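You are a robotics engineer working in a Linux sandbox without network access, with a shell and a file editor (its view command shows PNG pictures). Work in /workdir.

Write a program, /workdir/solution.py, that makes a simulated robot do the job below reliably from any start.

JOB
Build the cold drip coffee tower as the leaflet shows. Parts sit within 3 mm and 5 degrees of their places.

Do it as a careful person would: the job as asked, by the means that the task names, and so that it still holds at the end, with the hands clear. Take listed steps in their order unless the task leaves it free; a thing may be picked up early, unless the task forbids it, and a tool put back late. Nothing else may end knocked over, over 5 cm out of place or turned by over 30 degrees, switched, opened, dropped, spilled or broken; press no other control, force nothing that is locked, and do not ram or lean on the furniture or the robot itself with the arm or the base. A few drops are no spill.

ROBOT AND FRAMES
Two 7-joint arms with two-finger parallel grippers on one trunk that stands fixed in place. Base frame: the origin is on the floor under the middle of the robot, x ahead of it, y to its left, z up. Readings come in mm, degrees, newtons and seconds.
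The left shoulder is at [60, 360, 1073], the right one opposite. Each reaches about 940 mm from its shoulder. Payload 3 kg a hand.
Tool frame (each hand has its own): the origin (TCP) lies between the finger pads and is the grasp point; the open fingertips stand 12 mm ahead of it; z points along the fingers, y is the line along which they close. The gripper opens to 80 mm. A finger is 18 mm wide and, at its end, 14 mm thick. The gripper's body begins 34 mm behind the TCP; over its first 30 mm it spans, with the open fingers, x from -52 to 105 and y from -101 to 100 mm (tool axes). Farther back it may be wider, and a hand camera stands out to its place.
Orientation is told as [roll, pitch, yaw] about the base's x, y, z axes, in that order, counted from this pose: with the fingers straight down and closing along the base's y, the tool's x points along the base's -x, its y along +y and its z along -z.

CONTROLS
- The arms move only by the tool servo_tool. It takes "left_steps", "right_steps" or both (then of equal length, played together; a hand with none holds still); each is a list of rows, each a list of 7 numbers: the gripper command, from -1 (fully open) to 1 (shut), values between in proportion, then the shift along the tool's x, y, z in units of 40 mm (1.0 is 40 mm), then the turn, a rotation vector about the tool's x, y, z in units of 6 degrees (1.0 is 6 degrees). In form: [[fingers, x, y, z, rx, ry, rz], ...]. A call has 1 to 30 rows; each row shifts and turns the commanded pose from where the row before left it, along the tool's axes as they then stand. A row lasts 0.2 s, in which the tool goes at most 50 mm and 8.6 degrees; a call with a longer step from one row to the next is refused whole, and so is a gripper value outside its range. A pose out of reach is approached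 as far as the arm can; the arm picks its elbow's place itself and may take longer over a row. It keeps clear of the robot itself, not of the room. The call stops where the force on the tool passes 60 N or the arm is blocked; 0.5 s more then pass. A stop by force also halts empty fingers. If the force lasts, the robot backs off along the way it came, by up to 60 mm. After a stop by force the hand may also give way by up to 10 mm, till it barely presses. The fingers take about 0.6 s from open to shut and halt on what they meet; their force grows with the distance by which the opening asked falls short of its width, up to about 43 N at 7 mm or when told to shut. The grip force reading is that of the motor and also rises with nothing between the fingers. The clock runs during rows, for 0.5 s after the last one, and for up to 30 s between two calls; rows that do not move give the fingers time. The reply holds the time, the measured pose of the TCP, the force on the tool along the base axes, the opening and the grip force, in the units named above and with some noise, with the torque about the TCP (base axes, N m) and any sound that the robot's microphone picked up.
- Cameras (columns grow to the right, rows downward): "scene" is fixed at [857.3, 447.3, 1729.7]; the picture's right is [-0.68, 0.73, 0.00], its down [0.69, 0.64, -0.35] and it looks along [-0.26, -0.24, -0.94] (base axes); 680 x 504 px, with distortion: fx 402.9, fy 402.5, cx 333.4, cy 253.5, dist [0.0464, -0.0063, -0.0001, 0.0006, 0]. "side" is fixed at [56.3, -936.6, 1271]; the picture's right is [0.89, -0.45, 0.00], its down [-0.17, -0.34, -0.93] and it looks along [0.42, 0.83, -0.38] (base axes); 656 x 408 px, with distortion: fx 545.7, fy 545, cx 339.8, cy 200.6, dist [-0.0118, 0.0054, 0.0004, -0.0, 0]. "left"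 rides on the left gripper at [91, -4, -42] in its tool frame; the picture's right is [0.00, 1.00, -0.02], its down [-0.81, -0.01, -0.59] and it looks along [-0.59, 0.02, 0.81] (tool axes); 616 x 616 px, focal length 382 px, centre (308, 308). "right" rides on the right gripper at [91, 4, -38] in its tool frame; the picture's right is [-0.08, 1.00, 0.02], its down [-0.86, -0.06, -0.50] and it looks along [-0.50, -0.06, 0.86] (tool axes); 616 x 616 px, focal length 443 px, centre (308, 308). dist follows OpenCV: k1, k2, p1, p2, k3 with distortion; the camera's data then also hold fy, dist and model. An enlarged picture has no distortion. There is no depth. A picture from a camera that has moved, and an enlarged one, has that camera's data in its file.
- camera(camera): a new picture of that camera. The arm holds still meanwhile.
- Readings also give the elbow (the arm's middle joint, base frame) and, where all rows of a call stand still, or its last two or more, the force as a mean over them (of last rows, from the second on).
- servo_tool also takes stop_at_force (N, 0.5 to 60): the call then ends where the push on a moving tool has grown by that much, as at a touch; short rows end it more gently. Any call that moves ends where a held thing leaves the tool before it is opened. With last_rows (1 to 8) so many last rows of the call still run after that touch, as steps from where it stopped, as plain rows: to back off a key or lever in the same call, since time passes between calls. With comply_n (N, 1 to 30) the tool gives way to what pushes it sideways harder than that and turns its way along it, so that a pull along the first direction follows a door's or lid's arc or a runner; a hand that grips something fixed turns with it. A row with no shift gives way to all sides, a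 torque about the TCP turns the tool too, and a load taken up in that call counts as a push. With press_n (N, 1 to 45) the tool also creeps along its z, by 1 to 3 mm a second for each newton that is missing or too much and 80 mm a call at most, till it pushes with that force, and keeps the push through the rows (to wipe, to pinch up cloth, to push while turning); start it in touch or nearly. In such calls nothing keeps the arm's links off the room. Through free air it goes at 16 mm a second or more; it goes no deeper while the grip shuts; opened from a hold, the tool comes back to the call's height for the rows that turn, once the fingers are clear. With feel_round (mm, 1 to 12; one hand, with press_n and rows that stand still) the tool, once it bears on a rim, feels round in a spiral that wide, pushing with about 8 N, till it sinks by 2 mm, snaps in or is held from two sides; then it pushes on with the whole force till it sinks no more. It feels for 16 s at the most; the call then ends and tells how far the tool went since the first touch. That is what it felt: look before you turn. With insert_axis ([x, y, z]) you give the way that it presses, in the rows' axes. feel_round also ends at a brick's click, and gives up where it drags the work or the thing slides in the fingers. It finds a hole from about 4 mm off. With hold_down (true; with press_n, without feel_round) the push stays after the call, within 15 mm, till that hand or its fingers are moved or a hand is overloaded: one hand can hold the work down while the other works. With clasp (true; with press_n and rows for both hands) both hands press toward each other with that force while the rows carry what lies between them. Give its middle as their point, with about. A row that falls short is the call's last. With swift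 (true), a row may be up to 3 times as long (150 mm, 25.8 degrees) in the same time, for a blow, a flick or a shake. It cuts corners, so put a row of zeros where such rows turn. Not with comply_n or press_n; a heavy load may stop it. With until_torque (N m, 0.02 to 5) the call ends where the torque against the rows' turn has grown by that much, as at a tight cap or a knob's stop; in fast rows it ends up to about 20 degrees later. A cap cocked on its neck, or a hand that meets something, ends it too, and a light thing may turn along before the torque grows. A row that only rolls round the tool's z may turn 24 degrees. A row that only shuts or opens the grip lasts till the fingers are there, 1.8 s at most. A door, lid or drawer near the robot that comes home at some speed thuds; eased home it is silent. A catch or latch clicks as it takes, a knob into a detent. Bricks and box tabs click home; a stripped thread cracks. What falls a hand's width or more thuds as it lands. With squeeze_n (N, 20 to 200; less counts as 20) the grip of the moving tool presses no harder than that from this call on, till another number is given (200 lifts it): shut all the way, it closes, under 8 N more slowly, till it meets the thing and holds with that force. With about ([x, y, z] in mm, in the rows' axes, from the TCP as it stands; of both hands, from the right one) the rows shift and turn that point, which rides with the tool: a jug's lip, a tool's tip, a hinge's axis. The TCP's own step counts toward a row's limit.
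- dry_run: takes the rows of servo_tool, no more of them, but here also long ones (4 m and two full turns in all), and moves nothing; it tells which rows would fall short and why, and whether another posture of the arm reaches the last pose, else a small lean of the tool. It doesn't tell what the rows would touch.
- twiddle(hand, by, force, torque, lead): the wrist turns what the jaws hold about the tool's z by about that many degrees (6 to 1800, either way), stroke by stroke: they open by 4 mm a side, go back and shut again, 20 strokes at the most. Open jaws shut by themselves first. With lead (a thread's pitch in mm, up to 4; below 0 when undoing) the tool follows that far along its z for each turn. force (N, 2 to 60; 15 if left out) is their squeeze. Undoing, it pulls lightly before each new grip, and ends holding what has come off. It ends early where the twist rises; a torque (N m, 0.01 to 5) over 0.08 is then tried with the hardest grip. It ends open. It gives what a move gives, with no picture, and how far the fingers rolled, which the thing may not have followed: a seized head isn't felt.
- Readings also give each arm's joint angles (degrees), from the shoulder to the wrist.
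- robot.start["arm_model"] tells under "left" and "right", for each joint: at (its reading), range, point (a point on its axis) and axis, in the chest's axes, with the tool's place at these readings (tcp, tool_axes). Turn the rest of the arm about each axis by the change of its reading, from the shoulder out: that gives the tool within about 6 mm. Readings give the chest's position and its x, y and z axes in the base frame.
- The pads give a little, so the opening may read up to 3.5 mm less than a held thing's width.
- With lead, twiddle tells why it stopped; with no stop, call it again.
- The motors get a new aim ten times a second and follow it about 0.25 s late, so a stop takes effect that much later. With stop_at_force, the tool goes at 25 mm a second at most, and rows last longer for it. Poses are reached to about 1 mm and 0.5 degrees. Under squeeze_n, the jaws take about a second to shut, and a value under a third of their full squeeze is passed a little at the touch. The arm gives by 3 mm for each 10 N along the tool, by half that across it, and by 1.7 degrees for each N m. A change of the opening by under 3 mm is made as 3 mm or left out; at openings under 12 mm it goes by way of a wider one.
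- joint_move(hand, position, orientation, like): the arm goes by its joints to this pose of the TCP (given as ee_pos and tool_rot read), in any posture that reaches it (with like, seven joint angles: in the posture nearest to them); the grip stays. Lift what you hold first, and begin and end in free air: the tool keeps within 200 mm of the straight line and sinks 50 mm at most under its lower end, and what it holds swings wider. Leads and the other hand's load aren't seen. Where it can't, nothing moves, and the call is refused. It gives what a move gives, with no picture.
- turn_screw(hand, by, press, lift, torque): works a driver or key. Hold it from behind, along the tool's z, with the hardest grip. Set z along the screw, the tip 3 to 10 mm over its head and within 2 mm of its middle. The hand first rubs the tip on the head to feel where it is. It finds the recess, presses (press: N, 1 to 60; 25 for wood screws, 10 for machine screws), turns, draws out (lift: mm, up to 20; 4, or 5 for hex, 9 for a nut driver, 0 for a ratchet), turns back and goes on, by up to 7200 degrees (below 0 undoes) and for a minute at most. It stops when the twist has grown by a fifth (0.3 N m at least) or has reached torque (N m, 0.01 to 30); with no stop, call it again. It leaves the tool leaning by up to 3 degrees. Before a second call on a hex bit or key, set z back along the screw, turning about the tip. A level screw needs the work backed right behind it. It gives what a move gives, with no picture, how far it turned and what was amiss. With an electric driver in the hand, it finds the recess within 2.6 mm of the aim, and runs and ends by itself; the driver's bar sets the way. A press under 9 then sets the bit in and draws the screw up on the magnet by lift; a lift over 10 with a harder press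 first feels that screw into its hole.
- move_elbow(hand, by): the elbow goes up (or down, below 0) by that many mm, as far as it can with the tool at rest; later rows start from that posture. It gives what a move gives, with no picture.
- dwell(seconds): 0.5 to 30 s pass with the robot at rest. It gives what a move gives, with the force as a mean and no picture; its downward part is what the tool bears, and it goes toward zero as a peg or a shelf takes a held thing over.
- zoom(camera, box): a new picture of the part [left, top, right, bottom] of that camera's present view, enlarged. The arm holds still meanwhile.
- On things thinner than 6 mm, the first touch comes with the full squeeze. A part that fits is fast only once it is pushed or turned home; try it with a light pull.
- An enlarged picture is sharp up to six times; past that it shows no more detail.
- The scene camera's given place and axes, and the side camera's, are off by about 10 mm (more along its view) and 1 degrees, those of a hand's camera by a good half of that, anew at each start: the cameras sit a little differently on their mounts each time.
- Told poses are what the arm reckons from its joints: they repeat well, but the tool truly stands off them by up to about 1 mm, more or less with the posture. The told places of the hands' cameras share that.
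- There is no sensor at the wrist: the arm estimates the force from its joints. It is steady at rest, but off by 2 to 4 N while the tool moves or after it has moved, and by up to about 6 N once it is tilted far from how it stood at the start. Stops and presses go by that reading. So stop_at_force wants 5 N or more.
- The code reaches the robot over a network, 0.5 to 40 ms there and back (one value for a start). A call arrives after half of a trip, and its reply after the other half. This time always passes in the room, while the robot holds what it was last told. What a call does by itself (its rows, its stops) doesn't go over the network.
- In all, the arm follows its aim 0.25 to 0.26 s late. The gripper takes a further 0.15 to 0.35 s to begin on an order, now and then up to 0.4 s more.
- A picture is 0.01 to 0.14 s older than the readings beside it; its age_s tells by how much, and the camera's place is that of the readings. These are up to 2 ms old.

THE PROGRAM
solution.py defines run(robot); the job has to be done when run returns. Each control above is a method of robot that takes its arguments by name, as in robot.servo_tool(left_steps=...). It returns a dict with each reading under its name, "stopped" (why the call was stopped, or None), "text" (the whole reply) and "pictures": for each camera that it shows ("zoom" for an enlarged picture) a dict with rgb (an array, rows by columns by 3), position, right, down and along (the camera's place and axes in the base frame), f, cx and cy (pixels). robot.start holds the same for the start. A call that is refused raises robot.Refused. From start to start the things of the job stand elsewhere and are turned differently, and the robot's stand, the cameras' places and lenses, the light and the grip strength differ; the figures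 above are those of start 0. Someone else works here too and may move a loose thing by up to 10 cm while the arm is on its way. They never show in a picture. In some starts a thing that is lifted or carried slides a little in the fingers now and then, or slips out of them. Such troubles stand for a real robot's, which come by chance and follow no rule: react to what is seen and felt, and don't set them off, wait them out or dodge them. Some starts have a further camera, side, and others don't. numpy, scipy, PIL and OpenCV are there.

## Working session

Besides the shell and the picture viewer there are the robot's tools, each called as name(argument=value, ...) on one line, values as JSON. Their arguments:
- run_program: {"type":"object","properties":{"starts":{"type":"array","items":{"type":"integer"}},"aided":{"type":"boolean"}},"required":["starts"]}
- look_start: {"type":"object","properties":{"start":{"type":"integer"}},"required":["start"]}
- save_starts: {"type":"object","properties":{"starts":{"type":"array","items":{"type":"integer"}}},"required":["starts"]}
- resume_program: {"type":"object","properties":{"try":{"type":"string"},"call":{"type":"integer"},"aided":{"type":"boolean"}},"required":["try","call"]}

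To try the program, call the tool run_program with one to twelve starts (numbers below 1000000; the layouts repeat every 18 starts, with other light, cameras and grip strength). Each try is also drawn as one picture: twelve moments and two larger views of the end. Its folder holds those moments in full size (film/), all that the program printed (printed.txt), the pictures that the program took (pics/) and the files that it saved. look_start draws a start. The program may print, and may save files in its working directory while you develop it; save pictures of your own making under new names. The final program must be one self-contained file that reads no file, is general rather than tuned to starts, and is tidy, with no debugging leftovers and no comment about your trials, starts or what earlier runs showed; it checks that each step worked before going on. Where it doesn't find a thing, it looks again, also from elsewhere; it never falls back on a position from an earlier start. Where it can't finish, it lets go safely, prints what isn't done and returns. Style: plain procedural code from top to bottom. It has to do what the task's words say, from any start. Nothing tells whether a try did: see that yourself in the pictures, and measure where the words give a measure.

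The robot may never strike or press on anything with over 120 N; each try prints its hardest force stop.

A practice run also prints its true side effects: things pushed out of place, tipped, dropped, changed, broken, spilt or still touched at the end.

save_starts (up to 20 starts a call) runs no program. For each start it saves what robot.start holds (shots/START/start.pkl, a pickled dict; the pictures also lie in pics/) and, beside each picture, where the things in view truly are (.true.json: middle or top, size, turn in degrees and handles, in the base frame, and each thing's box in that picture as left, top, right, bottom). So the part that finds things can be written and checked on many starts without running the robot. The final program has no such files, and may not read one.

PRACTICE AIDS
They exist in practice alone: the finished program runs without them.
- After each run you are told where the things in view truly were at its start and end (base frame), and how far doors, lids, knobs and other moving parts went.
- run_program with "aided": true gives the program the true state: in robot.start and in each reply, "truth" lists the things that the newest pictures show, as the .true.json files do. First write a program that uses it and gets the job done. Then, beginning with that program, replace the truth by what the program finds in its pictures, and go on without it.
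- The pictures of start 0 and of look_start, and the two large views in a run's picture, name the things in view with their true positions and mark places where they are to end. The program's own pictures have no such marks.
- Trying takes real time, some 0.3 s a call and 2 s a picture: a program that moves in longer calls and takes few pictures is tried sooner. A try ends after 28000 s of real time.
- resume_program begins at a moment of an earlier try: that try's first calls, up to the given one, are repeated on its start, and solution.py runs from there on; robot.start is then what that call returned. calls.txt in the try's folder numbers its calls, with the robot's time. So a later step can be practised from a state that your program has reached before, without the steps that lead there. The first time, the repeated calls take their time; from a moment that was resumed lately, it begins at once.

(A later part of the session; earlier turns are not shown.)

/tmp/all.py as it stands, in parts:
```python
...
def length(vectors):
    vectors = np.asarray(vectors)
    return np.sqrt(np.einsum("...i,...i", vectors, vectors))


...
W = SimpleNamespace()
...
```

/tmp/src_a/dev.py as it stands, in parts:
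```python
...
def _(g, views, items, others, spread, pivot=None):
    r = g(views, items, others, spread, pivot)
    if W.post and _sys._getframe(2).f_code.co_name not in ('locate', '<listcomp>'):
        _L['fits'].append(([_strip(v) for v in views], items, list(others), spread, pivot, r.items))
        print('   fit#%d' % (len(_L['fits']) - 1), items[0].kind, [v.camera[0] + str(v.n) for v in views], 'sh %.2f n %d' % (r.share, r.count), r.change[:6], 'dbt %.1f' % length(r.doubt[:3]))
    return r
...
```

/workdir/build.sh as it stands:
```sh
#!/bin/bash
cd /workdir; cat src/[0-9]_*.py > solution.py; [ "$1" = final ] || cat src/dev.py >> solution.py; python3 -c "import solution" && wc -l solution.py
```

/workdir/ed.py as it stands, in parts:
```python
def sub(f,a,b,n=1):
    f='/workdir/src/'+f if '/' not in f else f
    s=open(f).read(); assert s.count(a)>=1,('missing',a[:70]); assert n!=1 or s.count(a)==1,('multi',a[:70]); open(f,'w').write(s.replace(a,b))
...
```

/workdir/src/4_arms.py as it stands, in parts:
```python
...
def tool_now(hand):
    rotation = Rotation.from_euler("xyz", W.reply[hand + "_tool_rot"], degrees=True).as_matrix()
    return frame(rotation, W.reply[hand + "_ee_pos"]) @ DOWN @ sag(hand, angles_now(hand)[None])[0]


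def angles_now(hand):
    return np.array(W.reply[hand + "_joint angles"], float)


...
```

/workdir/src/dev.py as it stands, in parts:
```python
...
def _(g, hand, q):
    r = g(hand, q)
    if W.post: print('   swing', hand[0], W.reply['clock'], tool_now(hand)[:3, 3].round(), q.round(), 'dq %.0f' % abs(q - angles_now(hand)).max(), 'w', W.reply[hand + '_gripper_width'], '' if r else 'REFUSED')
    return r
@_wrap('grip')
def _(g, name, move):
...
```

```bash
cd /workdir && cat src/4_arms.py src/6_moves.py
```

```text
# ---------------------------------------------------------------------------------------------
# The arms: reach, room and routes
# ---------------------------------------------------------------------------------------------

DOWN = frame(np.diag([-1.0, 1.0, -1.0]), 0.0)
EASY_POSTURE = np.array([10.0, 10.0, 0.0, 110.0, 0.0, 60.0, -45.0])
EASY_RANGE = np.array([110.0, 100.0, 90.0, 110.0, 160.0, 130.0, 260.0])
ROOMY = 40.0


def other(hand):
    return HANDS[1 - HANDS.index(hand)]


def tool_now(hand):
    rotation = Rotation.from_euler("xyz", W.reply[hand + "_tool_rot"], degrees=True).as_matrix()
    return frame(rotation, W.reply[hand + "_ee_pos"]) @ DOWN @ sag(hand, angles_now(hand)[None])[0]


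def angles_now(hand):
    return np.array(W.reply[hand + "_joint angles"], float)


def forward(hand, angles):
    """Tool poses, joint places and joint axes for rows of joint angles."""
    arm, count = W.arms[hand], len(angles)
    poses, points, axes = np.tile(arm.chest, (count, 1, 1)), np.empty((count, 7, 3)), np.empty((count, 7, 3))
    for joint, (point, axis) in enumerate(zip(arm.points, arm.axes)):
        points[:, joint], axes[:, joint] = poses[:, :3, :3] @ point + poses[:, :3, 3], poses[:, :3, :3] @ axis
        turned = Rotation.from_rotvec(np.outer(angles[:, joint] - arm.at[joint], axis), degrees=True)
        poses[:, :3, :3] = poses[:, :3, :3] @ turned.as_matrix()
        poses[:, :3, 3] = points[:, joint] - poses[:, :3, :3] @ point
    return poses @ arm.tool, points, axes


def tool_at(hand, angles):
    return forward(hand, angles[None])[0][0]


def strain(hand, angles):
    """How awkward postures are: far from the easy one, or near a joint's limit."""
    spare = np.minimum(angles - W.arms[hand].low, W.arms[hand].high - angles)
    return (((angles - EASY_POSTURE) / EASY_RANGE) ** 2 + np.maximum(1 - spare / 15, 0) ** 2).sum(axis=-1)


def span(first, second):
    """How far postures are apart."""
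    return length((first - second) * (1, 1, 1, 1, 0.6, 0.6, 0.4))


def pose_keys(poses, strains):
    return np.c_[(poses[:, :3, 3] - 200 * poses[:, :3, 2]) / 250, poses[:, :3, 2], 0.6 * poses[:, :3, 0], 0.3 * strains]


def learn_arm(hand, start):
    """Read an arm's model and draw a stock of postures from which to solve for poses."""
    model = start["arm_model"][hand]
    low, high = np.array(model["range"], float).T + [[8], [-8]]
    low[3] = 36.0
    arm = W.arms[hand] = SimpleNamespace(
        at=model["at"], low=low, high=high, points=np.array(model["point"]), axes=unit(np.array(model["axis"])),
        tool=frame(Rotation.from_matrix(np.transpose(model["tool_axes"])).as_matrix(), model["tcp"]),
        chest=frame(np.transpose(start["chest axes"]), start["chest position"]))
    stock = W.random.uniform(np.maximum(low, EASY_POSTURE - EASY_RANGE), np.minimum(high, EASY_POSTURE + EASY_RANGE),
                             (120000, 7))
    poses = forward(hand, stock)[0]
    ahead = poses[:, 0, 3] > 300
    arm.stock, arm.index = stock[ahead], cKDTree(pose_keys(poses[ahead], strain(hand, stock[ahead])))


def solve(hand, tools, angles, ease=0.0):
    """Joint angles for tool poses, found from the given ones, and their strain (inf if out of reach)."""
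    arm = W.arms[hand]
    for step in range(14 if ease else 7):
        poses, points, axes = forward(hand, angles)
        error = np.c_[(tools[:, :3, 3] - poses[:, :3, 3]) / 250,
                      np.cross(poses[:, :3, :3], tools[:, :3, :3], axis=1).sum(axis=2) / 2]
        slopes = np.concatenate([np.cross(axes, poses[:, None, :3, 3] - points) / 250, axes], axis=2)
        inward = np.clip(angles, arm.low + 15, arm.high - 15) - angles
        drift = np.radians(ease * (step < 9) * (inward + (EASY_POSTURE - angles) * (70 / EASY_RANGE) ** 2))
        needed = error[..., None] - slopes.swapaxes(1, 2) @ drift[..., None]
        change = (slopes @ np.linalg.solve(slopes.swapaxes(1, 2) @ slopes + 0.002 * np.eye(6), needed))[..., 0] + drift
        change /= np.maximum(1, abs(change).max(axis=1, keepdims=True) / 0.5)
        angles = np.clip(angles + np.degrees(change), arm.low, arm.high)
    return angles, np.where(length(error) < 0.003, strain(hand, angles), np.inf)


def postures(hand, tools, count):
    """For each tool pose, so many solutions in a row, with their strain."""
    nearest = W.arms[hand].index.query(pose_keys(tools, np.zeros(len(tools))), count)[1]
    return solve(hand, np.repeat(tools, count, axis=0), W.arms[hand].stock[nearest.ravel()], ease=0.6)


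def finger_things(side, opening):
    base = turn(z=90 - 90 * side) @ shift(y=opening / 2)
    return [thing([box(8.75, 7, -6, 12)], base @ shift(y=7)),
            thing([box(9.5, 4.5, -23, 0)], base @ shift(y=10, z=-5) @ turn(x=32)),
            thing([box(10.5, 7.5, -39, -24)], base @ shift(y=18.5))]


def wrist_things(hand):
    """A hand without its fingers, in its tool frame. The camera comes last."""
    return [thing([box(20, 100, -62, -34), box(31, 102, -142, -54), box(13.5, 18, -86, -43, x=-38.5),
                   drum(46, -290, -95)], np.eye(4)),
            thing([box(32, 8, -8, 8)], shift(58, 0, -84) @ turn(y=-18)),
            thing([box(20, 17, -42, 0, x=2)], shift(*W.told_mount[hand][:3, 3]))]


def spheres_in(items):
    """Spheres that fill things, as rows of x, y, z and radius."""
    rows = []
    for item, solid in ((item, solid) for item in items for solid in item.solids):
        half = np.array([solid.a, solid.b, (solid.high - solid.low) / 2])
        free, spacing = half - half.min(), max(half.min(), 8.0)
        grid = np.array(list(itertools.product(*(np.linspace(-f, f, int(2 * f / spacing + 1.9)) for f in free))))
        if solid.round:
            grid[:, :2] *= np.minimum(1, free[0] / (length(grid[:, :2]) + 1e-9))[:, None]
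        centres = apply(item.pose, grid + (solid.x, 0, solid.low + half[2]))
        rows.append(np.c_[centres, np.full(len(grid), half.min())])
    return np.vstack(rows)


def carried(poses, spheres):
    """Spheres taken along to each of a stack of poses."""
    return np.dstack([apply(poses, spheres[:, :3]), np.tile(spheres[:, 3], (len(poses), 1))])


def hand_spheres(hand, tools, openings):
    """Spheres that fill a hand's body, and others that fill its fingers, at each tool pose."""
    fingers = []
    for side in (-1, 1):
        fingers.append(carried(tools, spheres_in(finger_things(side, 0.0))))
        fingers[-1][..., :3] += (side * np.reshape(openings, (-1, 1)) / 2 * tools[:, :3, 1])[:, None]
    return carried(tools, spheres_in(wrist_things(hand))), np.hstack(fingers)


def arm_spheres(hand, angles):
    """Spheres round the arm from the elbow to the wrist, for each posture."""
    _, points, axes = forward(hand, angles)
    elbow, wrist, across = points[:, 3], points[:, 4], axes[:, 5] * SIDES[hand]
    back = axes[:, 4] * np.sign(((elbow - wrist) * axes[:, 4]).sum(axis=1, keepdims=True))
    spheres = [(points[:, 2], 70), (elbow, 100), *((wrist + far * back, 60) for far in (0, 75, 150, 225, 300))]
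    spheres += [(wrist + far * back + out * across, size) for far, out, size in ((0, 75, 58), (75, 85, 40), (150, 70, 40))]
    return np.stack([np.c_[centres, np.full(len(centres), size)] for centres, size in spheres], axis=1)


def robot_things(hand, tool, angles, opening):
    """An arm and its hand as things. The camera comes last."""
    links = [thing([drum(0.9 * size, -0.9 * size, 0.9 * size)], shift(*centre))
             for *centre, size in arm_spheres(hand, angles[None])[0]]
    own = finger_things(-1, opening) + finger_things(1, opening) + wrist_things(hand)
    return links + [moved(item, tool @ item.pose) for item in own]


def robot_now(hand):
    return robot_things(hand, tool_now(hand), angles_now(hand), W.reply[hand + "_gripper_width"])


def gaps(spheres, items):
    """For each row of spheres, the least distance to the things, up to ROOMY."""
    flat = spheres.reshape(-1, 4)
    least, low, high = np.full(len(flat), ROOMY), flat.min(axis=0), flat.max(axis=0)
    for item in items:
        middle, radius = ball(item)
        if length(middle - np.clip(middle, low[:3], high[:3])) < radius + high[3] + ROOMY:
            near = np.flatnonzero(length(flat[:, :3] - middle) < radius + flat[:, 3] + least)
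            local = (flat[near, :3] - item.pose[:3, 3]) @ item.pose[:3, :3]
            for solid in item.solids if len(near) else ():
                least[near] = np.minimum(least[near], solid_distance(solid, local) - flat[near, 3])
    return least.reshape(len(spheres), -1).min(axis=1)


def heights(spheres):
    """For each row of spheres, the least height over the table."""
    return (spheres[..., 2] - spheres[..., 3]).min(axis=1) - W.table


def tightness(gap, least):
    """The cost of a gap: endless below the least that will do, and fading as it widens."""
    return np.where(gap < least, np.inf, 14 / (np.clip(gap, least, ROOMY) - least + 3) - 14 / (ROOMY - least + 3))


def trespass(spheres):
    """The cost of reaching into room that the survey did not show to be empty."""
    cells = (spheres[..., :3] - W.room.corner) / W.room.cell
    spare = ndimage.map_coordinates(W.room.spare, np.moveaxis(cells, -1, 0), order=1, mode="nearest") - spheres[..., 3]
    return np.maximum(15 - spare.min(axis=1), 0) / 10


def judge_paths(hand, paths, openings, obstacles):
    """The cost of each short path of tool poses (inf if blocked or out of reach) and the joint angles at its end."""
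    costs, ends = np.zeros(len(paths)), np.zeros((len(paths), 7))
    shoulder = apply(W.arms[hand].chest, W.arms[hand].points[:1])
    costs[(length(paths[..., :3, 3] - 207 * paths[..., :3, 2] - shoulder) > 806).any(axis=1)] = np.inf
    for tools in paths.swapaxes(0, 1):
        live = np.flatnonzero(np.isfinite(costs))
        if not len(live):
            return costs, ends
        body, fingers = hand_spheres(hand, tools[live], openings[live])
        gap = np.minimum(gaps(np.hstack([body, fingers]), obstacles), heights(body) - 3)
        costs[live] = np.maximum(costs[live], tightness(np.where(heights(fingers) > 0, gap, 0), 0.5) + trespass(body))
    angles, worst = postures(hand, paths[live, 0], 3)
    for tools in paths[live].swapaxes(0, 1):
        before = angles
        angles, strains = solve(hand, np.repeat(tools, 3, axis=0), angles)
        links = arm_spheres(hand, angles)
        cramp = tightness(np.minimum(gaps(links, obstacles), heights(links)), 5) + trespass(links)
        worst = np.maximum(worst, strains + cramp + (abs(angles - before).max(axis=1) / 30) ** 2)
    best = 3 * np.arange(len(live)) + worst.reshape(-1, 3).argmin(axis=1)
    costs[live], ends[live] = costs[live] + worst[best], angles[best]
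    return costs, ends


def judge_postures(hand, angles, obstacles):
    """For each posture, the least gap round the arm and what it holds, and any other cost of passing through it."""
    tools = forward(hand, angles)[0]
    spheres, cost = [*hand_spheres(hand, tools, W.reply[hand + "_gripper_width"]), arm_spheres(hand, angles)], 0.0
    if hand in W.held:
        item, poses = W.items[W.held[hand].name], tools @ inverse(W.held[hand].pose)
        spheres.append(carried(poses, spheres_in([moved(item, np.eye(4))])))
        cost = (lean(poses) / (12 if item.kind == "grounds glass" else 45)) ** 2 * item.solids[0].round
    spheres = np.hstack(spheres)
    return np.minimum(gaps(spheres, obstacles), heights(spheres)), np.minimum(cost, 8) + trespass(spheres)


def find_route(hand, goal, obstacles):
    """Postures through which the arm gets to the goal posture in straight, free moves. Empty if none is found."""
    ends = np.array([angles_now(hand), goal])
    shares = W.random.uniform(-0.15, 1.15, (150, 1)).clip(0, 1)
    between = ends[0] + shares * (ends[1] - ends[0])
    tools, (start, end) = forward(hand, between)[0], forward(hand, ends)[0]
    tools[:, :3, 3] = start[:3, 3] + shares * (end[:3, 3] - start[:3, 3])
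    tools[:, :3, 3] += W.random.normal((-70, 0, 100), (70, 80, 80), (150, 3)) * W.random.uniform(0.2, 1.6, (150, 1))
    if hand in W.held and W.items[W.held[hand].name].solids[0].round:
        upright = Rotation.from_rotvec(np.cross((tools @ inverse(W.held[hand].pose))[:, :3, 2], UP))
        tools[:, :3, :3] = upright.as_matrix() @ tools[:, :3, :3]
    nodes = np.vstack([ends, solve(hand, tools, between)[0]])
    shortfalls = 6 - judge_postures(hand, ends, obstacles)[0]

    def risk_of(angles):
        """A gap may be narrow only close to an end at which it is so already."""
        gap, cost = judge_postures(hand, angles, obstacles)
        allowance = np.maximum(shortfalls - length(angles[:, None] - ends) * (0.5 + shortfalls.clip(0) / 30), 0)
        return cost + 3 * tightness(gap + allowance.max(axis=1), 3)

    risks = risk_of(nodes)
    given = min(risks[:2].max(), 8.0)
    risks = np.r_[0, 0, np.maximum(risks[2:] - given / 2, 0)]
    spans = span(nodes[:, None], nodes)
    costs, checked = 0.4 + spans / 100 + np.maximum.outer(risks, risks), np.zeros(spans.shape, bool)
    for _ in range(250):
        previous = dijkstra(costs, indices=1, return_predecessors=True)[1]
        if previous[0] < 0:
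            break
        route = [0]
        while route[-1] != 1:
            route.append(previous[route[-1]])
        legs = [leg for leg in zip(route, route[1:]) if not checked[leg]]
        if not legs:
            return [stop for a, b in zip(route, route[1:])
                    for stop in np.linspace(nodes[a], nodes[b], int(spans[a, b] / 60) + 2)[1:]]
        for a, b in legs:
            risk = risk_of(np.linspace(nodes[a], nodes[b], int(spans[a, b] / 2.5) + 3))
            own = max(min(risk[k], 8.0) * (node < 2) for k, node in ((0, a), (-1, b)))
            costs[a, b] = costs[b, a] = 0.4 + spans[a, b] / 100 * (1 + risk.mean()) + 2 * max(risk.max() - own, 0)
            checked[a, b] = checked[b, a] = True
        costs[~checked] *= 1.03
    return []


# ---------------------------------------------------------------------------------------------
# Moving and looking
# ---------------------------------------------------------------------------------------------

class Setback(Exception):
    """A step went wrong in a way that another attempt may mend."""


def command(control, **arguments):
    """Run a control, keep its readings and move held parts along. Tells whether it was stopped."""
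    W.reply = getattr(W.robot, control)(**arguments)
    for hand, hold in W.held.items():
        W.items[hold.name] = moved(W.items[hold.name], tool_now(hand) @ inverse(hold.pose))
    return bool(W.reply["stopped"])


def set_opening(hand, opening):
    W.grip[hand] = float(np.clip(1 - opening / 40, -1, 1))
    command("servo_tool", **{hand + "_steps": [[W.grip[hand], 0, 0, 0, 0, 0, 0]] * 4})


def glide(hand, target, step=12.0, force=None):
    """Move the tool straight to a pose, by so much a row. Tells whether it met something on the way."""
    start = tool_now(hand)
    way, spin = target[:3, 3] - start[:3, 3], turn_between(start, target)
    count = int(max(length(way) / step, length(spin) / 2)) + 1
    rows = [np.r_[W.grip[hand], way @ (start @ turn(*spin * k / count))[:3, :3] / count / 40, spin / count / 6].tolist()
            for k in range(count)]
    guard = {"stop_at_force": force} if force else {}
    return any(command("servo_tool", **{hand + "_steps": rows[k:k + 30]}, **guard) for k in range(0, count, 30))


def settle(hand, target):
    """Bring the tool exactly to a pose close by. The joints stick and slip, so each correction is a partial one."""
    for _ in range(6):
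        tool = tool_now(hand)
        way, spin = target[:3, 3] - tool[:3, 3], turn_between(tool, target)
        if length(way * (1, 1, 0.4)) < 0.3 and length(spin) < 0.2:
            break
        share = 1.0 if length(way) > 1.2 or length(spin) > 0.7 else 0.6
        glide(hand, shift(*share * way) @ tool @ turn(*share * spin), 4)


def swing(hand, angles):
    """Move an arm by its joints to a posture. Tells whether the robot took the order."""
    tool = tool_at(hand, angles)
    orientation = Rotation.from_matrix((tool @ DOWN)[:3, :3]).as_euler("xyz", degrees=True)
    try:
        if command("joint_move", hand=hand, position=tool[:3, 3].tolist(), orientation=orientation.tolist(),
                   like=angles.tolist()):
            raise Setback("the arm was stopped on its way")
    except W.robot.Refused:
        return False
    return True


def check_grip(hand):
    if hand in W.held and W.reply[hand + "_gripper_width"] < 1.5:
        raise Setback(f"the {W.held.pop(hand).name} slipped out of the fingers")


def travel(hand, goal):
    """Take an arm through free air to a posture."""
    obstacles = surroundings(*(hold.name for hold in W.held.values() if hold.hand == hand)) + robot_now(other(hand))
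    for _ in range(5):
        if abs(goal - angles_now(hand)).max() < 12 and length((tool_at(hand, goal) - tool_now(hand))[:, 3]) < 4:
            return
        for angles in find_route(hand, goal, obstacles):
            if not swing(hand, angles):
                break
            check_grip(hand)
    raise Setback("there is no free route")


def look(camera, spot=None, radius=None):
    """A view from a camera: all that it sees, or enlarged to a sphere round a spot."""
    lens, whole = W.lens[camera], spot is None
    size = np.array(lens["rgb"].shape[1::-1])
    if not whole:
        local = apply(inverse(tool_now(camera) @ mount(camera) if camera in HANDS else W.scene), [spot])[0]
        local[2] = max(local[2], 1)
        half = max(lens["f"] * radius * length(local) / local[2] ** 2, size[0] / 12)
        middle = np.clip(lens["f"] * local[:2] / local[2] + (lens["cx"], lens["cy"]), half, size - half)
        whole = half > 0.45 * size.min()
    if whole and camera in HANDS:
        return make_view(W.robot.camera(camera=camera)["pictures"][camera], camera)
    corners = np.r_[0, 0, size] if whole else np.r_[middle - half, middle + half].astype(int)
    return make_view(W.robot.zoom(camera=camera, box=corners.tolist())["pictures"]["zoom"], camera)


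def viewpoint(hand, eyes, spot, dislike, obstacles):
    """The best posture in which a hand's camera looks from one of the eye points at a spot, or None."""
    along = unit(spot - eyes)
    right = unit(np.cross(W.random.normal(size=eyes.shape), along))
    cameras = np.array([frame(np.c_[x, np.cross(z, x), z], eye) for x, z, eye in zip(right, along, eyes)])
    tools = cameras @ turn(x=-6) @ inverse(mount(hand))
    costs, angles = judge_paths(hand, tools[:, None], np.full(len(tools), 80.0), obstacles)
    costs = costs + dislike(tools[:, :3, 3])
    return angles[costs.argmin()] if np.isfinite(costs.min()) else None


def choose_posts():
    """For each hand, a posture out of the way from which it watches the tower."""
    tower = W.items["base"].pose[:3, 3] + 170 * UP
    for hand, side in zip(HANDS, (1, -1)):
        def in_the_way(places):
            return (np.maximum(380 - length((places - tower)[:, :2]), 0) / 40 + np.maximum(places[:, 0] - 380, 0) / 100
                    + np.maximum(330 - side * places[:, 1], 0) / 100)

        eyes = W.random.uniform((280, 220, W.table + 280), (500, 440, W.table + 480), (400, 3)) * (1, side, 1)
        W.post[hand] = viewpoint(hand, eyes, tower, in_the_way, surroundings())


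def room_limits():
    """The robot's own stand, and the left side of the room beyond the kit: a wall, a door and its lever."""
    edge = max(550, 160 + max(ball(item)[0][1] for item in W.items.values()))
    stand = [thing([drum(110, 600, 1180)], shift(60, side * 360)) for side in (-1, 1)]
    return stand + [thing([box(90, 120, 0, 1900), box(190, 520, 0, 760)], shift()),
                    thing([box(400, 100, 0, 2000)], shift(900, edge + 90)),
                    thing([box(900, 100, 0, 2000)], shift(480, edge + 50) @ turn(z=12) @ shift(y=100)),
                    thing([box(140, 100, 190, 380)], shift(410, edge + 80, W.table))]
```

```bash
cd /workdir && cat src/5_plan.py
```

```text
# ---------------------------------------------------------------------------------------------
# Choosing hands and grasps
# ---------------------------------------------------------------------------------------------

# In the leaflet's order: the height of each part's seat over the table, the heights over that seat
# at which it enters a close fit, and the parts that it fits into.
STEPS = {
    "upright": SimpleNamespace(height=7.6, gates=[20.4], mates=["base"]),
    "carafe": SimpleNamespace(height=23, gates=[5], mates=["base"]),
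    "pale shelf": SimpleNamespace(height=122.3, gates=[116.3, 96.3], mates=["upright"]),
    "grounds glass": SimpleNamespace(height=124.3, gates=[12], mates=["pale shelf"]),
    "shower screen": SimpleNamespace(height=166.3, gates=[20], mates=["grounds glass", "pale shelf"]),
    "dark shelf": SimpleNamespace(height=218.5, gates=[20], mates=["upright"]),
    "water tank": SimpleNamespace(height=220.5, gates=[12], mates=["dark shelf"]),
    "drip valve": SimpleNamespace(height=212.5, gates=[96, 16], mates=["water tank", "dark shelf"]),
    "tank lid": SimpleNamespace(height=301.5, gates=[39, 7], mates=["drip valve", "water tank", "dark shelf"]),
}

UPRIGHTS = ["first upright", "second upright"]
ORDER = UPRIGHTS + list(STEPS)[1:]

# How far the tool is lifted and drawn back just before a grasp, and after letting go.
NEAR, AWAY = (18, 8), (10, 80)

SLANTS, TILTS = range(-45, 46, 15), range(-90, 91, 15)


def grasp(place, width, tilt, cost=0.0):
    """A grasp with the pads' middle at a place in the part's frame, closing along its y and tilted about it."""
    return SimpleNamespace(pose=place @ DOWN @ turn(y=tilt) @ shift(z=-3), width=width, cost=cost)


def pad_drop(tilt):
    """How far the lowest corner of a tilted pad lies under its middle."""
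    return 9 * np.cos(np.radians(tilt)) + 8.75 * abs(np.sin(np.radians(tilt)))


def upright_grasps():
    """Across an upright as it lies on the table, or by its faces."""
    across = [grasp(shift(z=z * W.tall) @ turn(y=90) @ shift(z=pad_drop(tilt) + 1.2 - 6 * W.wide) @ turn(z=yaw),
                    width * W.wide, tilt, cost + (tilt / 50) ** 2)
              for z, width, cost in ((65, 60, 0.4), (95, 60, 0), (135, 34, 1), (195, 34, 3))
              for yaw in (0, 180) for tilt in SLANTS]
    return across + [grasp(shift(z=z * W.tall) @ turn(z=90), 12 * W.wide, tilt, cost)
                     for z, cost in ((100, 0), (145, 0.5), (205, 1)) for tilt in TILTS[::2]]


def shelf_grasps(kind):
    """Across a shelf, from its hole to an end or a side, or by its faces."""
    hole, grasps = SHAPES[kind][0].holes[-1].a * W.wide, []
    for tilt in SLANTS:
        height, cost = pad_drop(tilt) + 1.2, (tilt / 50) ** 2
        grasps += [grasp(shift(x * W.wide, 0, height), 60 * W.wide, tilt, cost + abs(x) / 50) for x in (-68, -35, 0, 35, 68)]
        inner = np.sqrt(hole ** 2 - (8.75 / np.cos(np.radians(tilt))) ** 2)
        grasps += [grasp(turn(z=yaw) @ shift(0, side * (outer + inner) / 2, height), outer - inner, tilt, cost + 2.5)
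                   for yaw, outer in ((90, 80 * W.wide), (0, 30 * W.wide)) for side in (-1, 1)]
    faces = ((73, 0, -30), (73, 0, 0), (73, 0, 30), (73, 23, 45), (-73, 23, 135),
             *itertools.product((-33, 33), (21,), (60, 90, 120)))
    return grasps + [grasp(shift(x * W.wide, y * W.wide, 7 * W.tall) @ turn(z=yaw) @ turn(y=90) @ turn(z=roll),
                           14 * W.tall, 0) for x, y, yaw in faces for roll in (-90, 90)]


def round_grasps(kind):
    if kind == "shower screen":
        return [grasp(shift(z=20 * W.tall + pad_drop(tilt) - abs(tilt) / 15), 7 * W.wide, tilt, (tilt / 30) ** 2)
                for tilt in SLANTS]
    if kind == "tank lid":
        return [grasp(shift(z=7.5 * W.tall + pad_drop(tilt)), 62 * W.wide, tilt, (tilt / 70) ** 2) for tilt in TILTS]
    holds = {"carafe": ((76, 47), (30, 60)), "grounds glass": ((52, 54), (24, 54)),
             "water tank": ((76, 62), (40, 62)), "drip valve": ((118, 12), (65, 6))}[kind]
    return [grasp(shift(short * np.sign(tilt), 0, z * W.tall), width * W.wide, tilt, 0.5 * rank + short / 6)
            for rank, (z, width) in enumerate(holds) for tilt in TILTS
            for short in ((0, 2.5, 5) if kind == "carafe" and not rank and abs(tilt) > 40 else (0,))]


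def grasps_of(item):
    """The grasps in which the open hand clears the part itself."""
    grasps = (upright_grasps() if item.kind == "upright" else
              shelf_grasps(item.kind) if item.kind.endswith("shelf") else round_grasps(item.kind))
    spheres = np.hstack(hand_spheres("left", np.array([option.pose for option in grasps]), open_for(grasps)))
    clear = gaps(spheres, [moved(item, np.eye(4))]) > 1.5
    return [option for option, free in zip(grasps, clear) if free and option.width < 76]


def symmetries(kind, step=15):
    """The turns that leave a part as it is."""
    return np.array([turn(z=yaw) for yaw in range(0, 360, step if SHAPES[kind][0].round else 180)])


def open_for(grasps, spare=8):
    return np.array([min(max(option.width, 8) + spare, 80) for option in grasps])


def raised(poses, height, back=0.0):
    """Tool poses lifted and drawn back along the tool."""
    return shift(z=height) @ poses @ shift(z=-back)


def seat_of(name):
    return W.items["base"].pose @ shift(W.sides.get(name, 0) * SLOT * W.wide, 0, STEPS[W.items[name].kind].height * W.tall)


def kit_without(*names):
    return [item for name, item in W.items.items() if name not in names]


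def surroundings(*names):
    return kit_without(*names) + W.fixtures


def obstacles_for(hand, name):
    """What is in a hand's way while it handles a part and the other hand watches."""
    angles = W.post[other(hand)]
    return surroundings(name) + robot_things(other(hand), tool_at(other(hand), angles), angles, 80)


def best_turns(hand, grasps, turns, costs, ends):
    """For each grasp, the cheapest of its symmetric turns."""
    best = costs.reshape(len(grasps), -1).argmin(axis=1)
    return [SimpleNamespace(hand=hand, grasp=option, turn=turns[k], cost=costs[row * len(turns) + k] + option.cost / 2,
                            angles=ends[row * len(turns) + k]) for row, (option, k) in enumerate(zip(grasps, best))]


def pick_options(hand, name, grasps, places):
    """For each grasp, the best way to take a part with it, on the way to the posture in which it is placed."""
    item = W.items[name]
    turns = symmetries(item.kind)
    tools = np.concatenate([item.pose @ turns @ option.pose for option in grasps])
    paths = np.stack([tools, raised(tools, 50), raised(tools, *NEAR), raised(tools, 45, 35)], axis=1)
    costs, ends = judge_paths(hand, paths, np.repeat(open_for(grasps), len(turns)), obstacles_for(hand, name))
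    onward = np.repeat([move.angles if np.isfinite(move.cost) else EASY_POSTURE for move in places], len(turns), axis=0)
    return best_turns(hand, grasps, turns, costs + (span(ends, onward) / 120) ** 2, ends)


def hover_height(kind):
    return STEPS[kind].gates[0] * W.tall + 6


def place_options(hand, name, grasps, seat):
    item = W.items[name]
    turns, hover = symmetries(item.kind), hover_height(item.kind)
    tools = np.concatenate([seat @ turns @ option.pose for option in grasps])
    stations = (0, 0), (3, 25), AWAY, (hover / 2, 0), (hover, 0), (hover + 10, 30), (hover + 25, 80)
    paths = np.stack([raised(tools, *station) for station in stations], axis=1)
    openings = np.repeat(open_for(grasps, -2 if item.kind == "carafe" else 3), len(turns))
    costs, ends = judge_paths(hand, paths, openings, obstacles_for(hand, name))
    live, spheres = np.flatnonzero(np.isfinite(costs)), spheres_in([moved(item, seat)])
    for station in (-2, -1) if len(live) else ():
        load = carried(paths[live, station] @ inverse(tools[live]), spheres)
        costs[live] += tightness(gaps(load, surroundings(name)), 4) / 2
    return best_turns(hand, grasps, turns, costs, ends)


def cheapest(options, count):
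    return sorted((option for option in options if np.isfinite(option.cost)), key=lambda option: option.cost)[:count]


def pairings(kind, giver, given, grasps):
    """For each grasp, its cheapest turn in which the other hand can take the part from the giver."""
    turns, taker = symmetries(kind, 45), other(giver)
    tools = np.concatenate([inverse(given.pose) @ turns @ option.pose for option in grasps])
    opening, openings = open_for([given])[0], np.repeat(open_for(grasps), len(turns))
    in_the_way = wrist_things(giver) + finger_things(-1, opening) + finger_things(1, opening)
    gap = np.min([gaps(np.hstack(hand_spheres(taker, poses, openings)), in_the_way)
                  for poses in (tools, tools @ shift(z=-40), shift(z=40) @ tools)], axis=0)
    costs = 2 * tightness(gap, 4) + 4 * np.maximum(tools[:, 2, 2], 0) ** 2
    return best_turns(taker, grasps, turns, costs, tools)


def meeting(name, giver, given, taken):
    """Where in the air two hands best meet with these grasps: the giver's and the taker's postures and the cost."""
    item, taker, count = W.items[name], other(giver), 200
    rotations = Rotation.from_quat(W.random.normal(size=(count, 4)) * ((0, 0, 1, 1) if item.solids[0].round else 1))
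    places = W.random.uniform((400, -130, W.table + 180), (640, 160, W.table + 420), (count, 3))
    poses = np.array([frame(rotation, place) for rotation, place in zip(rotations.as_matrix(), places)])
    offers, takes = poses @ given.pose, poses @ taken.turn @ taken.grasp.pose
    opening = np.full(count, 80.0)
    giving = judge_paths(giver, np.stack([offers @ shift(z=-60), offers], axis=1), opening, surroundings(name))
    taking = judge_paths(taker, np.stack([takes, takes @ shift(z=-60)], axis=1), opening, surroundings(name))
    found = []
    for k in np.argsort(giving[0] + taking[0])[:5]:
        cost = giving[0][k] + taking[0][k]
        for first, second, angles, across in ((giver, taker, giving[1][k], taking[1][k]),
                                              (taker, giver, taking[1][k], giving[1][k])):
            body = robot_things(first, (offers if first == giver else takes)[k], angles, 80)
            cost += 2 * tightness(gaps(arm_spheres(second, across[None]), body), 15)[0]
        found.append(SimpleNamespace(**{**vars(taken), "cost": cost / 2, "offer": giving[1][k], "angles": taking[1][k]}))
    return min(found, key=lambda option: option.cost)


def plan(name, seat):
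    """The cheapest way to get a part to its seat: a pick, any handovers and the placing. Empty if there is none."""
    item = W.items[name]
    grasps = grasps_of(item)
    picks, places, ways = {}, {}, []
    for hand in HANDS:
        own = [W.held[hand]] if hand in W.held else []
        places[hand] = place_options(hand, name, own + grasps, seat)
        picks[hand] = ([SimpleNamespace(hand=hand, grasp=option, cost=0.0) for option in own] if W.held else
                       pick_options(hand, name, grasps, places[hand]))
        ways += zip(picks[hand], places[hand])

    def total(way):
        return sum(move.cost for move in way) + 1.5 * (len(way) - 2) if way else np.inf

    best = min(ways, key=total)
    for handovers in (1, 2):
        if total(best) < 3 + 3 * handovers:
            break
        ways = []
        for hand in HANDS:
            ends = cheapest(places[other(hand) if handovers == 1 else hand], 14 if handovers == 1 else 4)
            backward = [pairings(item.kind, hand, end.grasp, grasps) for end in ends if handovers == 2]
            for pick in cheapest(picks[hand], 12 // handovers if ends else 0):
                if handovers == 1:
                    passes = pairings(item.kind, hand, pick.grasp, [end.grasp for end in ends])
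                    ways += [(pick, taken, end) for taken, end in zip(passes, ends)]
                    continue
                passes = pairings(item.kind, hand, pick.grasp, grasps)
                ways += [(pick, taken, SimpleNamespace(hand=hand, grasp=end.grasp, turn=inverse(back.turn), cost=back.cost), end)
                         for end, backs in zip(ends, backward) for taken, back in zip(passes, backs)]
        for way in sorted(ways, key=total)[:6]:
            if total(way) + handovers < total(best):
                met = [meeting(name, before.hand, before.grasp, taken) for before, taken in zip(way, way[1:-1])]
                for move, taken in zip(met, way[1:]):
                    move.cost += taken.cost
                best = min(best, (way[0], *met, way[-1]), key=total)
    return (best if np.isfinite(total(best)) else ()), total(best)


def cost_in_turn(name, pose):
    """What it will cost to install a part from a pose, once the parts before it are in place."""
    items, held = W.items, W.held
    W.items = {**items, **{key: moved(items[key], seat_of(key)) for key in ORDER[:ORDER.index(name)]}}
    W.items[name], W.held = moved(items[name], pose), {}
    cost = plan(name, seat_of(name))[1]
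    W.items, W.held = items, held
    return cost


def order_uprights():
    """Name the uprights, and give them their slots, in the order that is easiest."""
    lying, choices = [W.items[name] for name in UPRIGHTS], []
    for pair, side in itertools.product((lying, lying[::-1]), (-1, 1)):
        W.items.update(zip(UPRIGHTS, pair))
        W.sides = dict(zip(UPRIGHTS, (side, -side)))
        choices.append((sum(min(cost_in_turn(name, W.items[name].pose), 30) for name in UPRIGHTS), pair, W.sides))
    _, pair, W.sides = min(choices, key=lambda choice: choice[0])
    W.items.update(zip(UPRIGHTS, pair))
```

```bash
cd /workdir && cat src/7_sight.py src/8_job.py
```

```text
# ---------------------------------------------------------------------------------------------
# Keeping track of where things are
# ---------------------------------------------------------------------------------------------

# The left hand's survey poses, which the right hand mirrors: x, y, height, roll, pitch and yaw.
SURVEY = [(540, 300, 0, 0, 5, 15), (690, 300, -20, 5, 14, 0), (670, 280, -30, 15, 0, -65),
          (540, 70, 0, 0, -18, 0), (620, 80, -20, 0, 12, 0), (620, -10, -30, -20, 0, 55)]

# How far a part may have moved in the fingers, and the share of its edges from which a thing counts as seen.
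PLAY = [1.6, 0.5, 1.6, 0.8, 2.5, 0.8]
SEEN = 0.35


def swing_to(hand, position, orientation):
    tool = frame(Rotation.from_euler("xyz", orientation, degrees=True).as_matrix(), position) @ DOWN
    angles = angles_now(hand)[None]
    for _ in range(2):
        angles = solve(hand, tool[None], angles, ease=0.3)[0]
    swing(hand, angles[0])


def aim_scene_camera():
    """Find the table's colour in the scene camera, and that camera's true pose from the parts that it shows."""
    parts = kit_without()
    middles = np.array([ball(item)[0] for item in parts])
    view = look("scene")
    table = W.random.dirichlet(np.full(len(parts), 0.2), (60, 60)) @ middles
    colours, seen = plan_layers([view], on_level(table[..., :2], W.table), lambda view: view.rgb)
    W.white["scene"] = np.median(colours[seen > 0], axis=0)
    pivot = shift(*middles.mean(axis=0))
    for spread in ([14, 14, 12, 0.3, 0.3, 0.8], [3, 3, 8, 0.8, 0.8, 0.3]):
        seen = max((fit([view], parts, [], spread, pivot) for _ in range(2)), key=lambda result: result.share)
        W.scene = view.pose = inverse(motion_of(seen.change, pivot)) @ view.pose
    return view


def survey():
    """Look over the table with both hands, and find the kit and what stands round it."""
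    height, views = np.mean([tool_now(hand)[2, 3] for hand in HANDS]) + 90, []
    swing_to("right", (400, -360, height), (0, 0, 0))
    for hand, side in SIDES.items():
        set_opening(hand, 54)
        for x, y, z, roll, pitch, yaw in SURVEY:
            swing_to(hand, (x, 80 + side * y, height + z), (side * roll, pitch, side * yaw))
            command("dwell", seconds=0.6)
            views.append(look(hand))
        swing_to(hand, (400, side * 360, height), (0, 0, 0))
    marks = calibrate(views)
    find_table(views)
    measure_kit(views)
    W.fixtures = [find_leaflet(marks)]
    for name in ["base", *UPRIGHTS, "pale shelf", "dark shelf", "valve holder", "tank lid", "grounds glass",
                 "water tank", "carafe", "shower screen"]:
        kind, side = ("upright", 90) if name in UPRIGHTS else (name, 0)
        W.items[name] = locate(views, kind, kit_without(), side).items[0]
    W.items["drip valve"] = part("drip valve", W.items["valve holder"].pose @ shift(z=4 * W.tall))
    W.fixtures += room_limits()
    W.room = SimpleNamespace(corner=np.zeros(3), cell=1000, spare=np.full((2, 2, 2), 200.0))
    choose_posts()
    for hand in HANDS:
        travel(hand, W.post[hand])
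    views.append(aim_scene_camera())


def misfit(name, pose):
    """How far a part's middle is from where it would be in a pose, and by what angle it is turned from it."""
    item = W.items[name]
    angle = lean(inverse(pose) @ item.pose) if item.solids[0].round else length(turn_between(pose, item.pose))
    return length(ball(item)[0] - ball(moved(item, pose))[0]), angle


def over_seat(name):
    return W.items[name].pose[2, 3] - seat_of(name)[2, 3]


def correct(names, motion):
    """Move what is believed of things."""
    W.items.update({name: moved(W.items[name], motion @ W.items[name].pose) for name in names})
    for hand, hold in W.held.items():
        hold.pose = inverse(W.items[hold.name].pose) @ tool_now(hand)


def refit(views, name, spread, pivot=None, beyond=0.0):
    """Set a part where the views show it, if that is beyond so much from where it was. Tells whether they do."""
    seen = best_fit(views, [W.items[name]], kit_without(name), spread, pivot)
    if seen.share > SEEN and max(misfit(name, seen.items[0].pose)) >= beyond:
        correct([name], seen.items[0].pose @ inverse(W.items[name].pose))
    return seen.share > SEEN


def sight_joint(name, hand):
    """Measure a part against the tower with all three cameras.

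    Each camera is a little off, so a view is trusted mainly for how the two lie to each other in it.
    """
    item, step = W.items[name], STEPS[W.items[name].kind]
    gate = seat_of(name) @ shift(z=step.gates[-1] * W.tall * (over_seat(name) > 8))
    middle, across = ball(item)[0], max(max(solid.a, solid.b) for solid in item.solids)
    spot, radius = (middle + gate[:3, 3]) / 2, length(middle - gate[:3, 3]) / 2 + max(across, 35) + 30
    views = [look(camera, spot, radius) for camera in (hand, other(hand), "scene")]
    pivot, play = (tool_now(hand), PLAY) if hand in W.held else (shift(*middle), [2.5] * 6)
    refit(views[:1], name, play, pivot, beyond=4)
    mates = [key for key in W.built if W.items[key].kind in step.mates and key != name]
    normal, pull = np.diag(np.r_[2, 2, 1.5, 0.01, 0.01, 1, play, [0.7] * 3, [2.5] * 6] ** -2.0), np.zeros(21)
    for body, (label, names, centre, tilt) in enumerate((("tower", mates, gate, 0), (name, [name], pivot, 1.5))):
        fits = [fit([view], [W.items[key] for key in names], kit_without(*names), [2.2] * 3 + [tilt, tilt, 1], centre)
                for view in views]
        if not any(seen.share > SEEN and seen.count > 15 for seen in fits):
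            raise Setback(f"the {label} is not where it should be")
        for number, seen in enumerate(fits):
            if seen.share > SEEN and seen.count > 15:
                mix = np.eye(6, 21, 6 * body)
                mix[:3, 12 + 3 * number:15 + 3 * number] = centre[:3, :3].T
                soften = mix.T @ np.linalg.inv(np.eye(6) + seen.normal[:6, :6] * (0.2 / seen.share) ** 2)
                normal, pull = normal + soften @ seen.normal[:6, :6] @ mix, pull + soften @ seen.pull[:6]
    change = np.linalg.solve(normal, pull)
    correct([key for key in W.built if key != name], motion_of(change[:6], gate))
    correct([name], motion_of(change[6:12], pivot))


def look_at(spot):
    """A view of a spot on the table from somewhere above it, by an empty hand. None if no hand gets there."""
    hand = max((hand for hand in HANDS if hand not in W.held), key=lambda hand: SIDES[hand] * (spot[1] - 50))
    travel(other(hand), W.post[other(hand)])
    eyes = spot + W.random.uniform((-260, -180, 300), (0, 180, 420)) + W.random.normal(0, 40, (200, 3))
    angles = viewpoint(hand, eyes, spot, lambda places: 0, obstacles_for(hand, None))
    if angles is not None:
        travel(hand, angles)
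        command("dwell", seconds=0.5)
    return look(hand)


def search(name):
    """Look for a part round where it was last, and then all over the table, until it is clearly seen."""
    item, views = W.items[name], []
    spots = [ball(item)[0][:2]] * 3 + list(itertools.product((600, 800), (-250, -20, 210, 440)))
    for hand in HANDS:
        travel(hand, W.post[hand])
    views.append(look("scene"))
    for spot in spots:
        views.append(look_at(np.r_[spot, W.table]))
        fits = [locate(views, item.kind, kit_without(name), side) for side in (0, 90, 180)]
        fits.append(best_fit(views, [item], kit_without(name), [4] * 6))
        found = max(fits, key=lambda result: result.share * min(result.count, 60)).items[0]
        views.append(look_at(ball(found)[0]))
        seen = best_fit(views[-2:], [found], kit_without(name), [2, 2, 1, 1, 1, 2])
        if seen.share > 0.5 and seen.count > 40:
            return correct(W.built if name == "base" else [name], seen.items[0].pose @ inverse(item.pose))
    raise Setback(f"the {name} is nowhere to be seen")


# ---------------------------------------------------------------------------------------------
# The job
# ---------------------------------------------------------------------------------------------

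# Offsets at which a close fit is tried, spiralling outward.
PECKS = [0.6 * np.sqrt(k) * np.array([np.cos(2.4 * k), np.sin(2.4 * k)]) for k in range(14)]
PATIENCE = 12


def grip(name, move):
    """Close on a part, and tell from the opening whether it is held."""
    set_opening(move.hand, 0)
    if not -4.5 < W.reply[move.hand + "_gripper_width"] - move.grasp.width < 3.5:
        set_opening(move.hand, open_for([move.grasp])[0])
        return False
    W.held[move.hand] = SimpleNamespace(**vars(move.grasp), name=name, hand=move.hand)
    return True


def let_go(hand, lift, back):
    set_opening(hand, open_for([W.held.pop(hand)], 5)[0])
    glide(hand, raised(tool_now(hand), lift, back), 6)


def pick(name, move):
    """Take a part from the table, looking at it twice on the way in."""
    hand, item = move.hand, W.items[name]
    spread = [2, 2, 0.6, *[1.0 * (item.kind == "drip valve")] * 2, 2 * (lean(item.pose) > 45 or not item.solids[0].round)]
    set_opening(hand, open_for([move.grasp])[0])
    travel(hand, move.angles)
    command("dwell", seconds=0.5)
    start = tool_now(hand)
    for station, step in ((NEAR, 5), ((0, 0), 2)):
        seen = refit([look(hand, ball(item)[0], ball(item)[1] + 30)], name, spread)
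        target = raised(W.items[name].pose @ move.turn @ move.grasp.pose, *station)
        if not seen or misfit(name, item.pose)[0] > 10 or glide(hand, target, step, force=6):
            glide(hand, start, 6)
            raise Setback(f"the {name} is not where it was")
    held = grip(name, move)
    glide(hand, raised(tool_now(hand), 50), 4)
    if not held:
        raise Setback(f"the fingers missed the {name}")
    check_grip(hand)


def hand_over(name, move):
    taker, giver = move.hand, other(move.hand)
    travel(giver, move.offer)
    command("dwell", seconds=0.5)
    sight_held(giver)
    set_opening(taker, open_for([move.grasp], 12)[0])
    travel(taker, move.angles)
    command("dwell", seconds=0.5)
    check_grip(giver)
    refit([look(taker)], name, [2, 2, 2, 0.5, 0.5, 0.5], tool_now(taker))
    target = W.items[name].pose @ move.turn @ move.grasp.pose
    glide(taker, raised(target, 0, 35), 5, force=7)
    if glide(taker, target, 3, force=7) or not grip(name, move):
        glide(taker, raised(target, 0, 60))
        raise Setback(f"the other hand missed the {name}")
    let_go(giver, 0, 60)
    travel(giver, W.post[giver])
    check_grip(taker)


def sight_held(hand):
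    """Measure how a part sits in the fingers. Where it has slid far, the way ahead has to be planned anew."""
    check_grip(hand)
    name = W.held[hand].name
    before = W.items[name].pose
    refit([look(hand)], name, PLAY, tool_now(hand))
    if max(misfit(name, before)) > 6:
        raise Setback(f"the {name} has slid in the fingers")


def line_up(name, move, offset):
    """Bring a held part to an offset from its seat, looking and correcting until it is there."""
    for _ in range(4):
        check_grip(move.hand)
        sight_joint(name, move.hand)
        goal = seat_of(name) @ shift(*offset) @ move.turn
        if max(misfit(name, tool_now(move.hand) @ inverse(move.grasp.pose))) > 7:
            raise Setback(f"the {name} has slid in the fingers")
        if max(misfit(name, goal)) < 3:
            return settle(move.hand, goal @ W.held[move.hand].pose)
        glide(move.hand, goal @ W.held[move.hand].pose, 5, force=8)
    raise Setback(f"the {name} does not come over its seat")


def enter(name, move, gate):
    """Ease a held part into a close fit. Where it lands on the rim, lift it and try a little to the side."""
    hand = move.hand
    for x, y in PECKS:
        line_up(name, move, (x, y, gate + 3))
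        above = tool_now(hand)
        if not glide(hand, raised(above, -12), 0.5, force=7) or over_seat(name) < max(gate - 7, 2):
            return
        glide(hand, above, 3)
    raise Setback(f"the {name} does not go into its seat")


def insert(name, move):
    """Lower a held part through its close fits until the seat bears it, and see that it is there."""
    hand = move.hand
    for gate in STEPS[W.items[name].kind].gates:
        enter(name, move, gate * W.tall)
    for _ in range(3):
        seated = raised(tool_now(hand), -over_seat(name))
        if over_seat(name) < 4 or not glide(hand, raised(seated, 3), 3, force=7):
            glide(hand, raised(seated, -8), 0.5, force=5)
        sight_joint(name, hand)
        note("before release", name, move)
        if over_seat(name) < 2.5:
            return
        settle(hand, shift(z=over_seat(name) + 1.5) @ seat_of(name) @ move.turn @ W.held[hand].pose)
    raise Setback(f"the {name} sticks above its seat")


def place(name, move):
    hand = move.hand
    travel(hand, move.angles)
    command("dwell", seconds=0.5)
    start = tool_now(hand)
    try:
        insert(name, move)
    except Setback:
        if hand in W.held:
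            glide(hand, raised(tool_now(hand), max(hover_height(W.items[name].kind) - over_seat(name), 0)), 4, force=12)
        glide(hand, start, 5, force=12)
        raise
    let_go(hand, *AWAY)
    sight_joint(name, hand)
    note("after release", name, move)
    distance, angle = misfit(name, seat_of(name) @ move.turn)
    if distance > 4 or angle > 5:
        raise Setback(f"the {name} sits askew")
    W.items[name] = moved(W.items[name], seat_of(name))
    W.built.append(name)


def install(name):
    way, _ = plan(name, seat_of(name))
    if not way:
        raise Setback(f"no free way was found for the {name}")
    travel(other(way[0].hand), W.post[other(way[0].hand)])
    if not W.held:
        pick(name, way[0])
    for move in way[1:-1]:
        hand_over(name, move)
    place(name, way[-1])


def take_stock(name):
    """After a setback, see where the tower and the part at hand now are."""
    for hand in HANDS:
        travel(hand, W.post[hand])
    base = W.items["base"]
    seen = best_fit([look(camera, ball(base)[0], 160) for camera in (*HANDS, "scene")], [base], kit_without("base"),
                    sliding("base", 3, 2))
    if seen.share > SEEN:
        correct(W.built, seen.items[0].pose @ inverse(base.pose))
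    else:
        search("base")
    if not W.held:
        search(name)


def build():
    """Install the parts in the leaflet's order, taking stock and trying again after each setback."""
    setbacks, unsure = 0, False
    for name in ORDER:
        while name not in W.built:
            try:
                if unsure:
                    take_stock(name)
                unsure = False
                install(name)
            except Setback as setback:
                print("Setback:", setback)
                setbacks, unsure = setbacks + 1, True
                if setbacks > PATIENCE:
                    raise


def begin(robot):
    vars(W).clear()
    W.robot, W.reply, W.random, W.lens = robot, robot.start, np.random.default_rng(0), robot.start["pictures"]
    W.arms, W.items, W.held, W.post, W.told_mount, W.built = {}, {}, {}, {}, {}, ["base"]
    W.grip, W.trim = {hand: -1.0 for hand in HANDS}, {hand: np.zeros(13) for hand in HANDS}
    W.scene = camera_pose(W.lens["scene"])
    for hand in HANDS:
        learn_arm(hand, robot.start)
        W.told_mount[hand] = inverse(tool_now(hand)) @ camera_pose(W.lens[hand])


def run(robot):
    begin(robot)
    try:
        survey()
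        order_uprights()
        build()
    except Setback as setback:
        print("Not done:", setback)
    for hand in HANDS:
        travel(hand, W.post[hand])
```

```bash
cd /workdir && python3 - <<'E'
from ed import *
sub('dev.py',", 'dbt %.1f' % length(r.doubt[:3]))",")")
sub('dev.py',"""    g(hand, q)
    if W.post: print('   swing', hand[0], W.reply['clock'], tool_now(hand)[:3, 3].round(), q.round(), 'dq %.0f' % abs(q - angles_now(hand)).max(), 'w', W.reply[hand + '_gripper_width'])
""","""    r = g(hand, q)
    if W.post: print('   swing', hand[0], W.reply['clock'], tool_now(hand)[:3, 3].round(), q.round(), 'dq %.0f' % abs(q - angles_now(hand)).max(), 'w', W.reply[hand + '_gripper_width'], '' if r else 'REFUSED')
    return r
""")
E
cat ed.py; ./build.sh
```

```text
def sub(f,a,b,n=1):
    f='/workdir/src/'+f if '/' not in f else f
    s=open(f).read(); assert s.count(a)>=1,('missing',a[:70]); assert n!=1 or s.count(a)==1,('multi',a[:70]); open(f,'w').write(s.replace(a,b))
def fun(f,name,new):
    "replace a whole top-level function"
    import re
    f='/workdir/src/'+f; s=open(f).read(); m=re.search(r'^def '+name+r'\(.*?(?=^\S|\Z)',s.replace('\ndef '+name+'(','\ndef '+name+'('),re.S|re.M)
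    i=s.index('def '+name+'(');m=re.compile(r'^\S',re.M).search(s,s.index('\n',i));j=m.start() if m else len(s)
    open(f,'w').write(s[:i]+(new.strip('\n')+'\n\n\n' if new.strip() else '')+s[j:])
1754 solution.py
```

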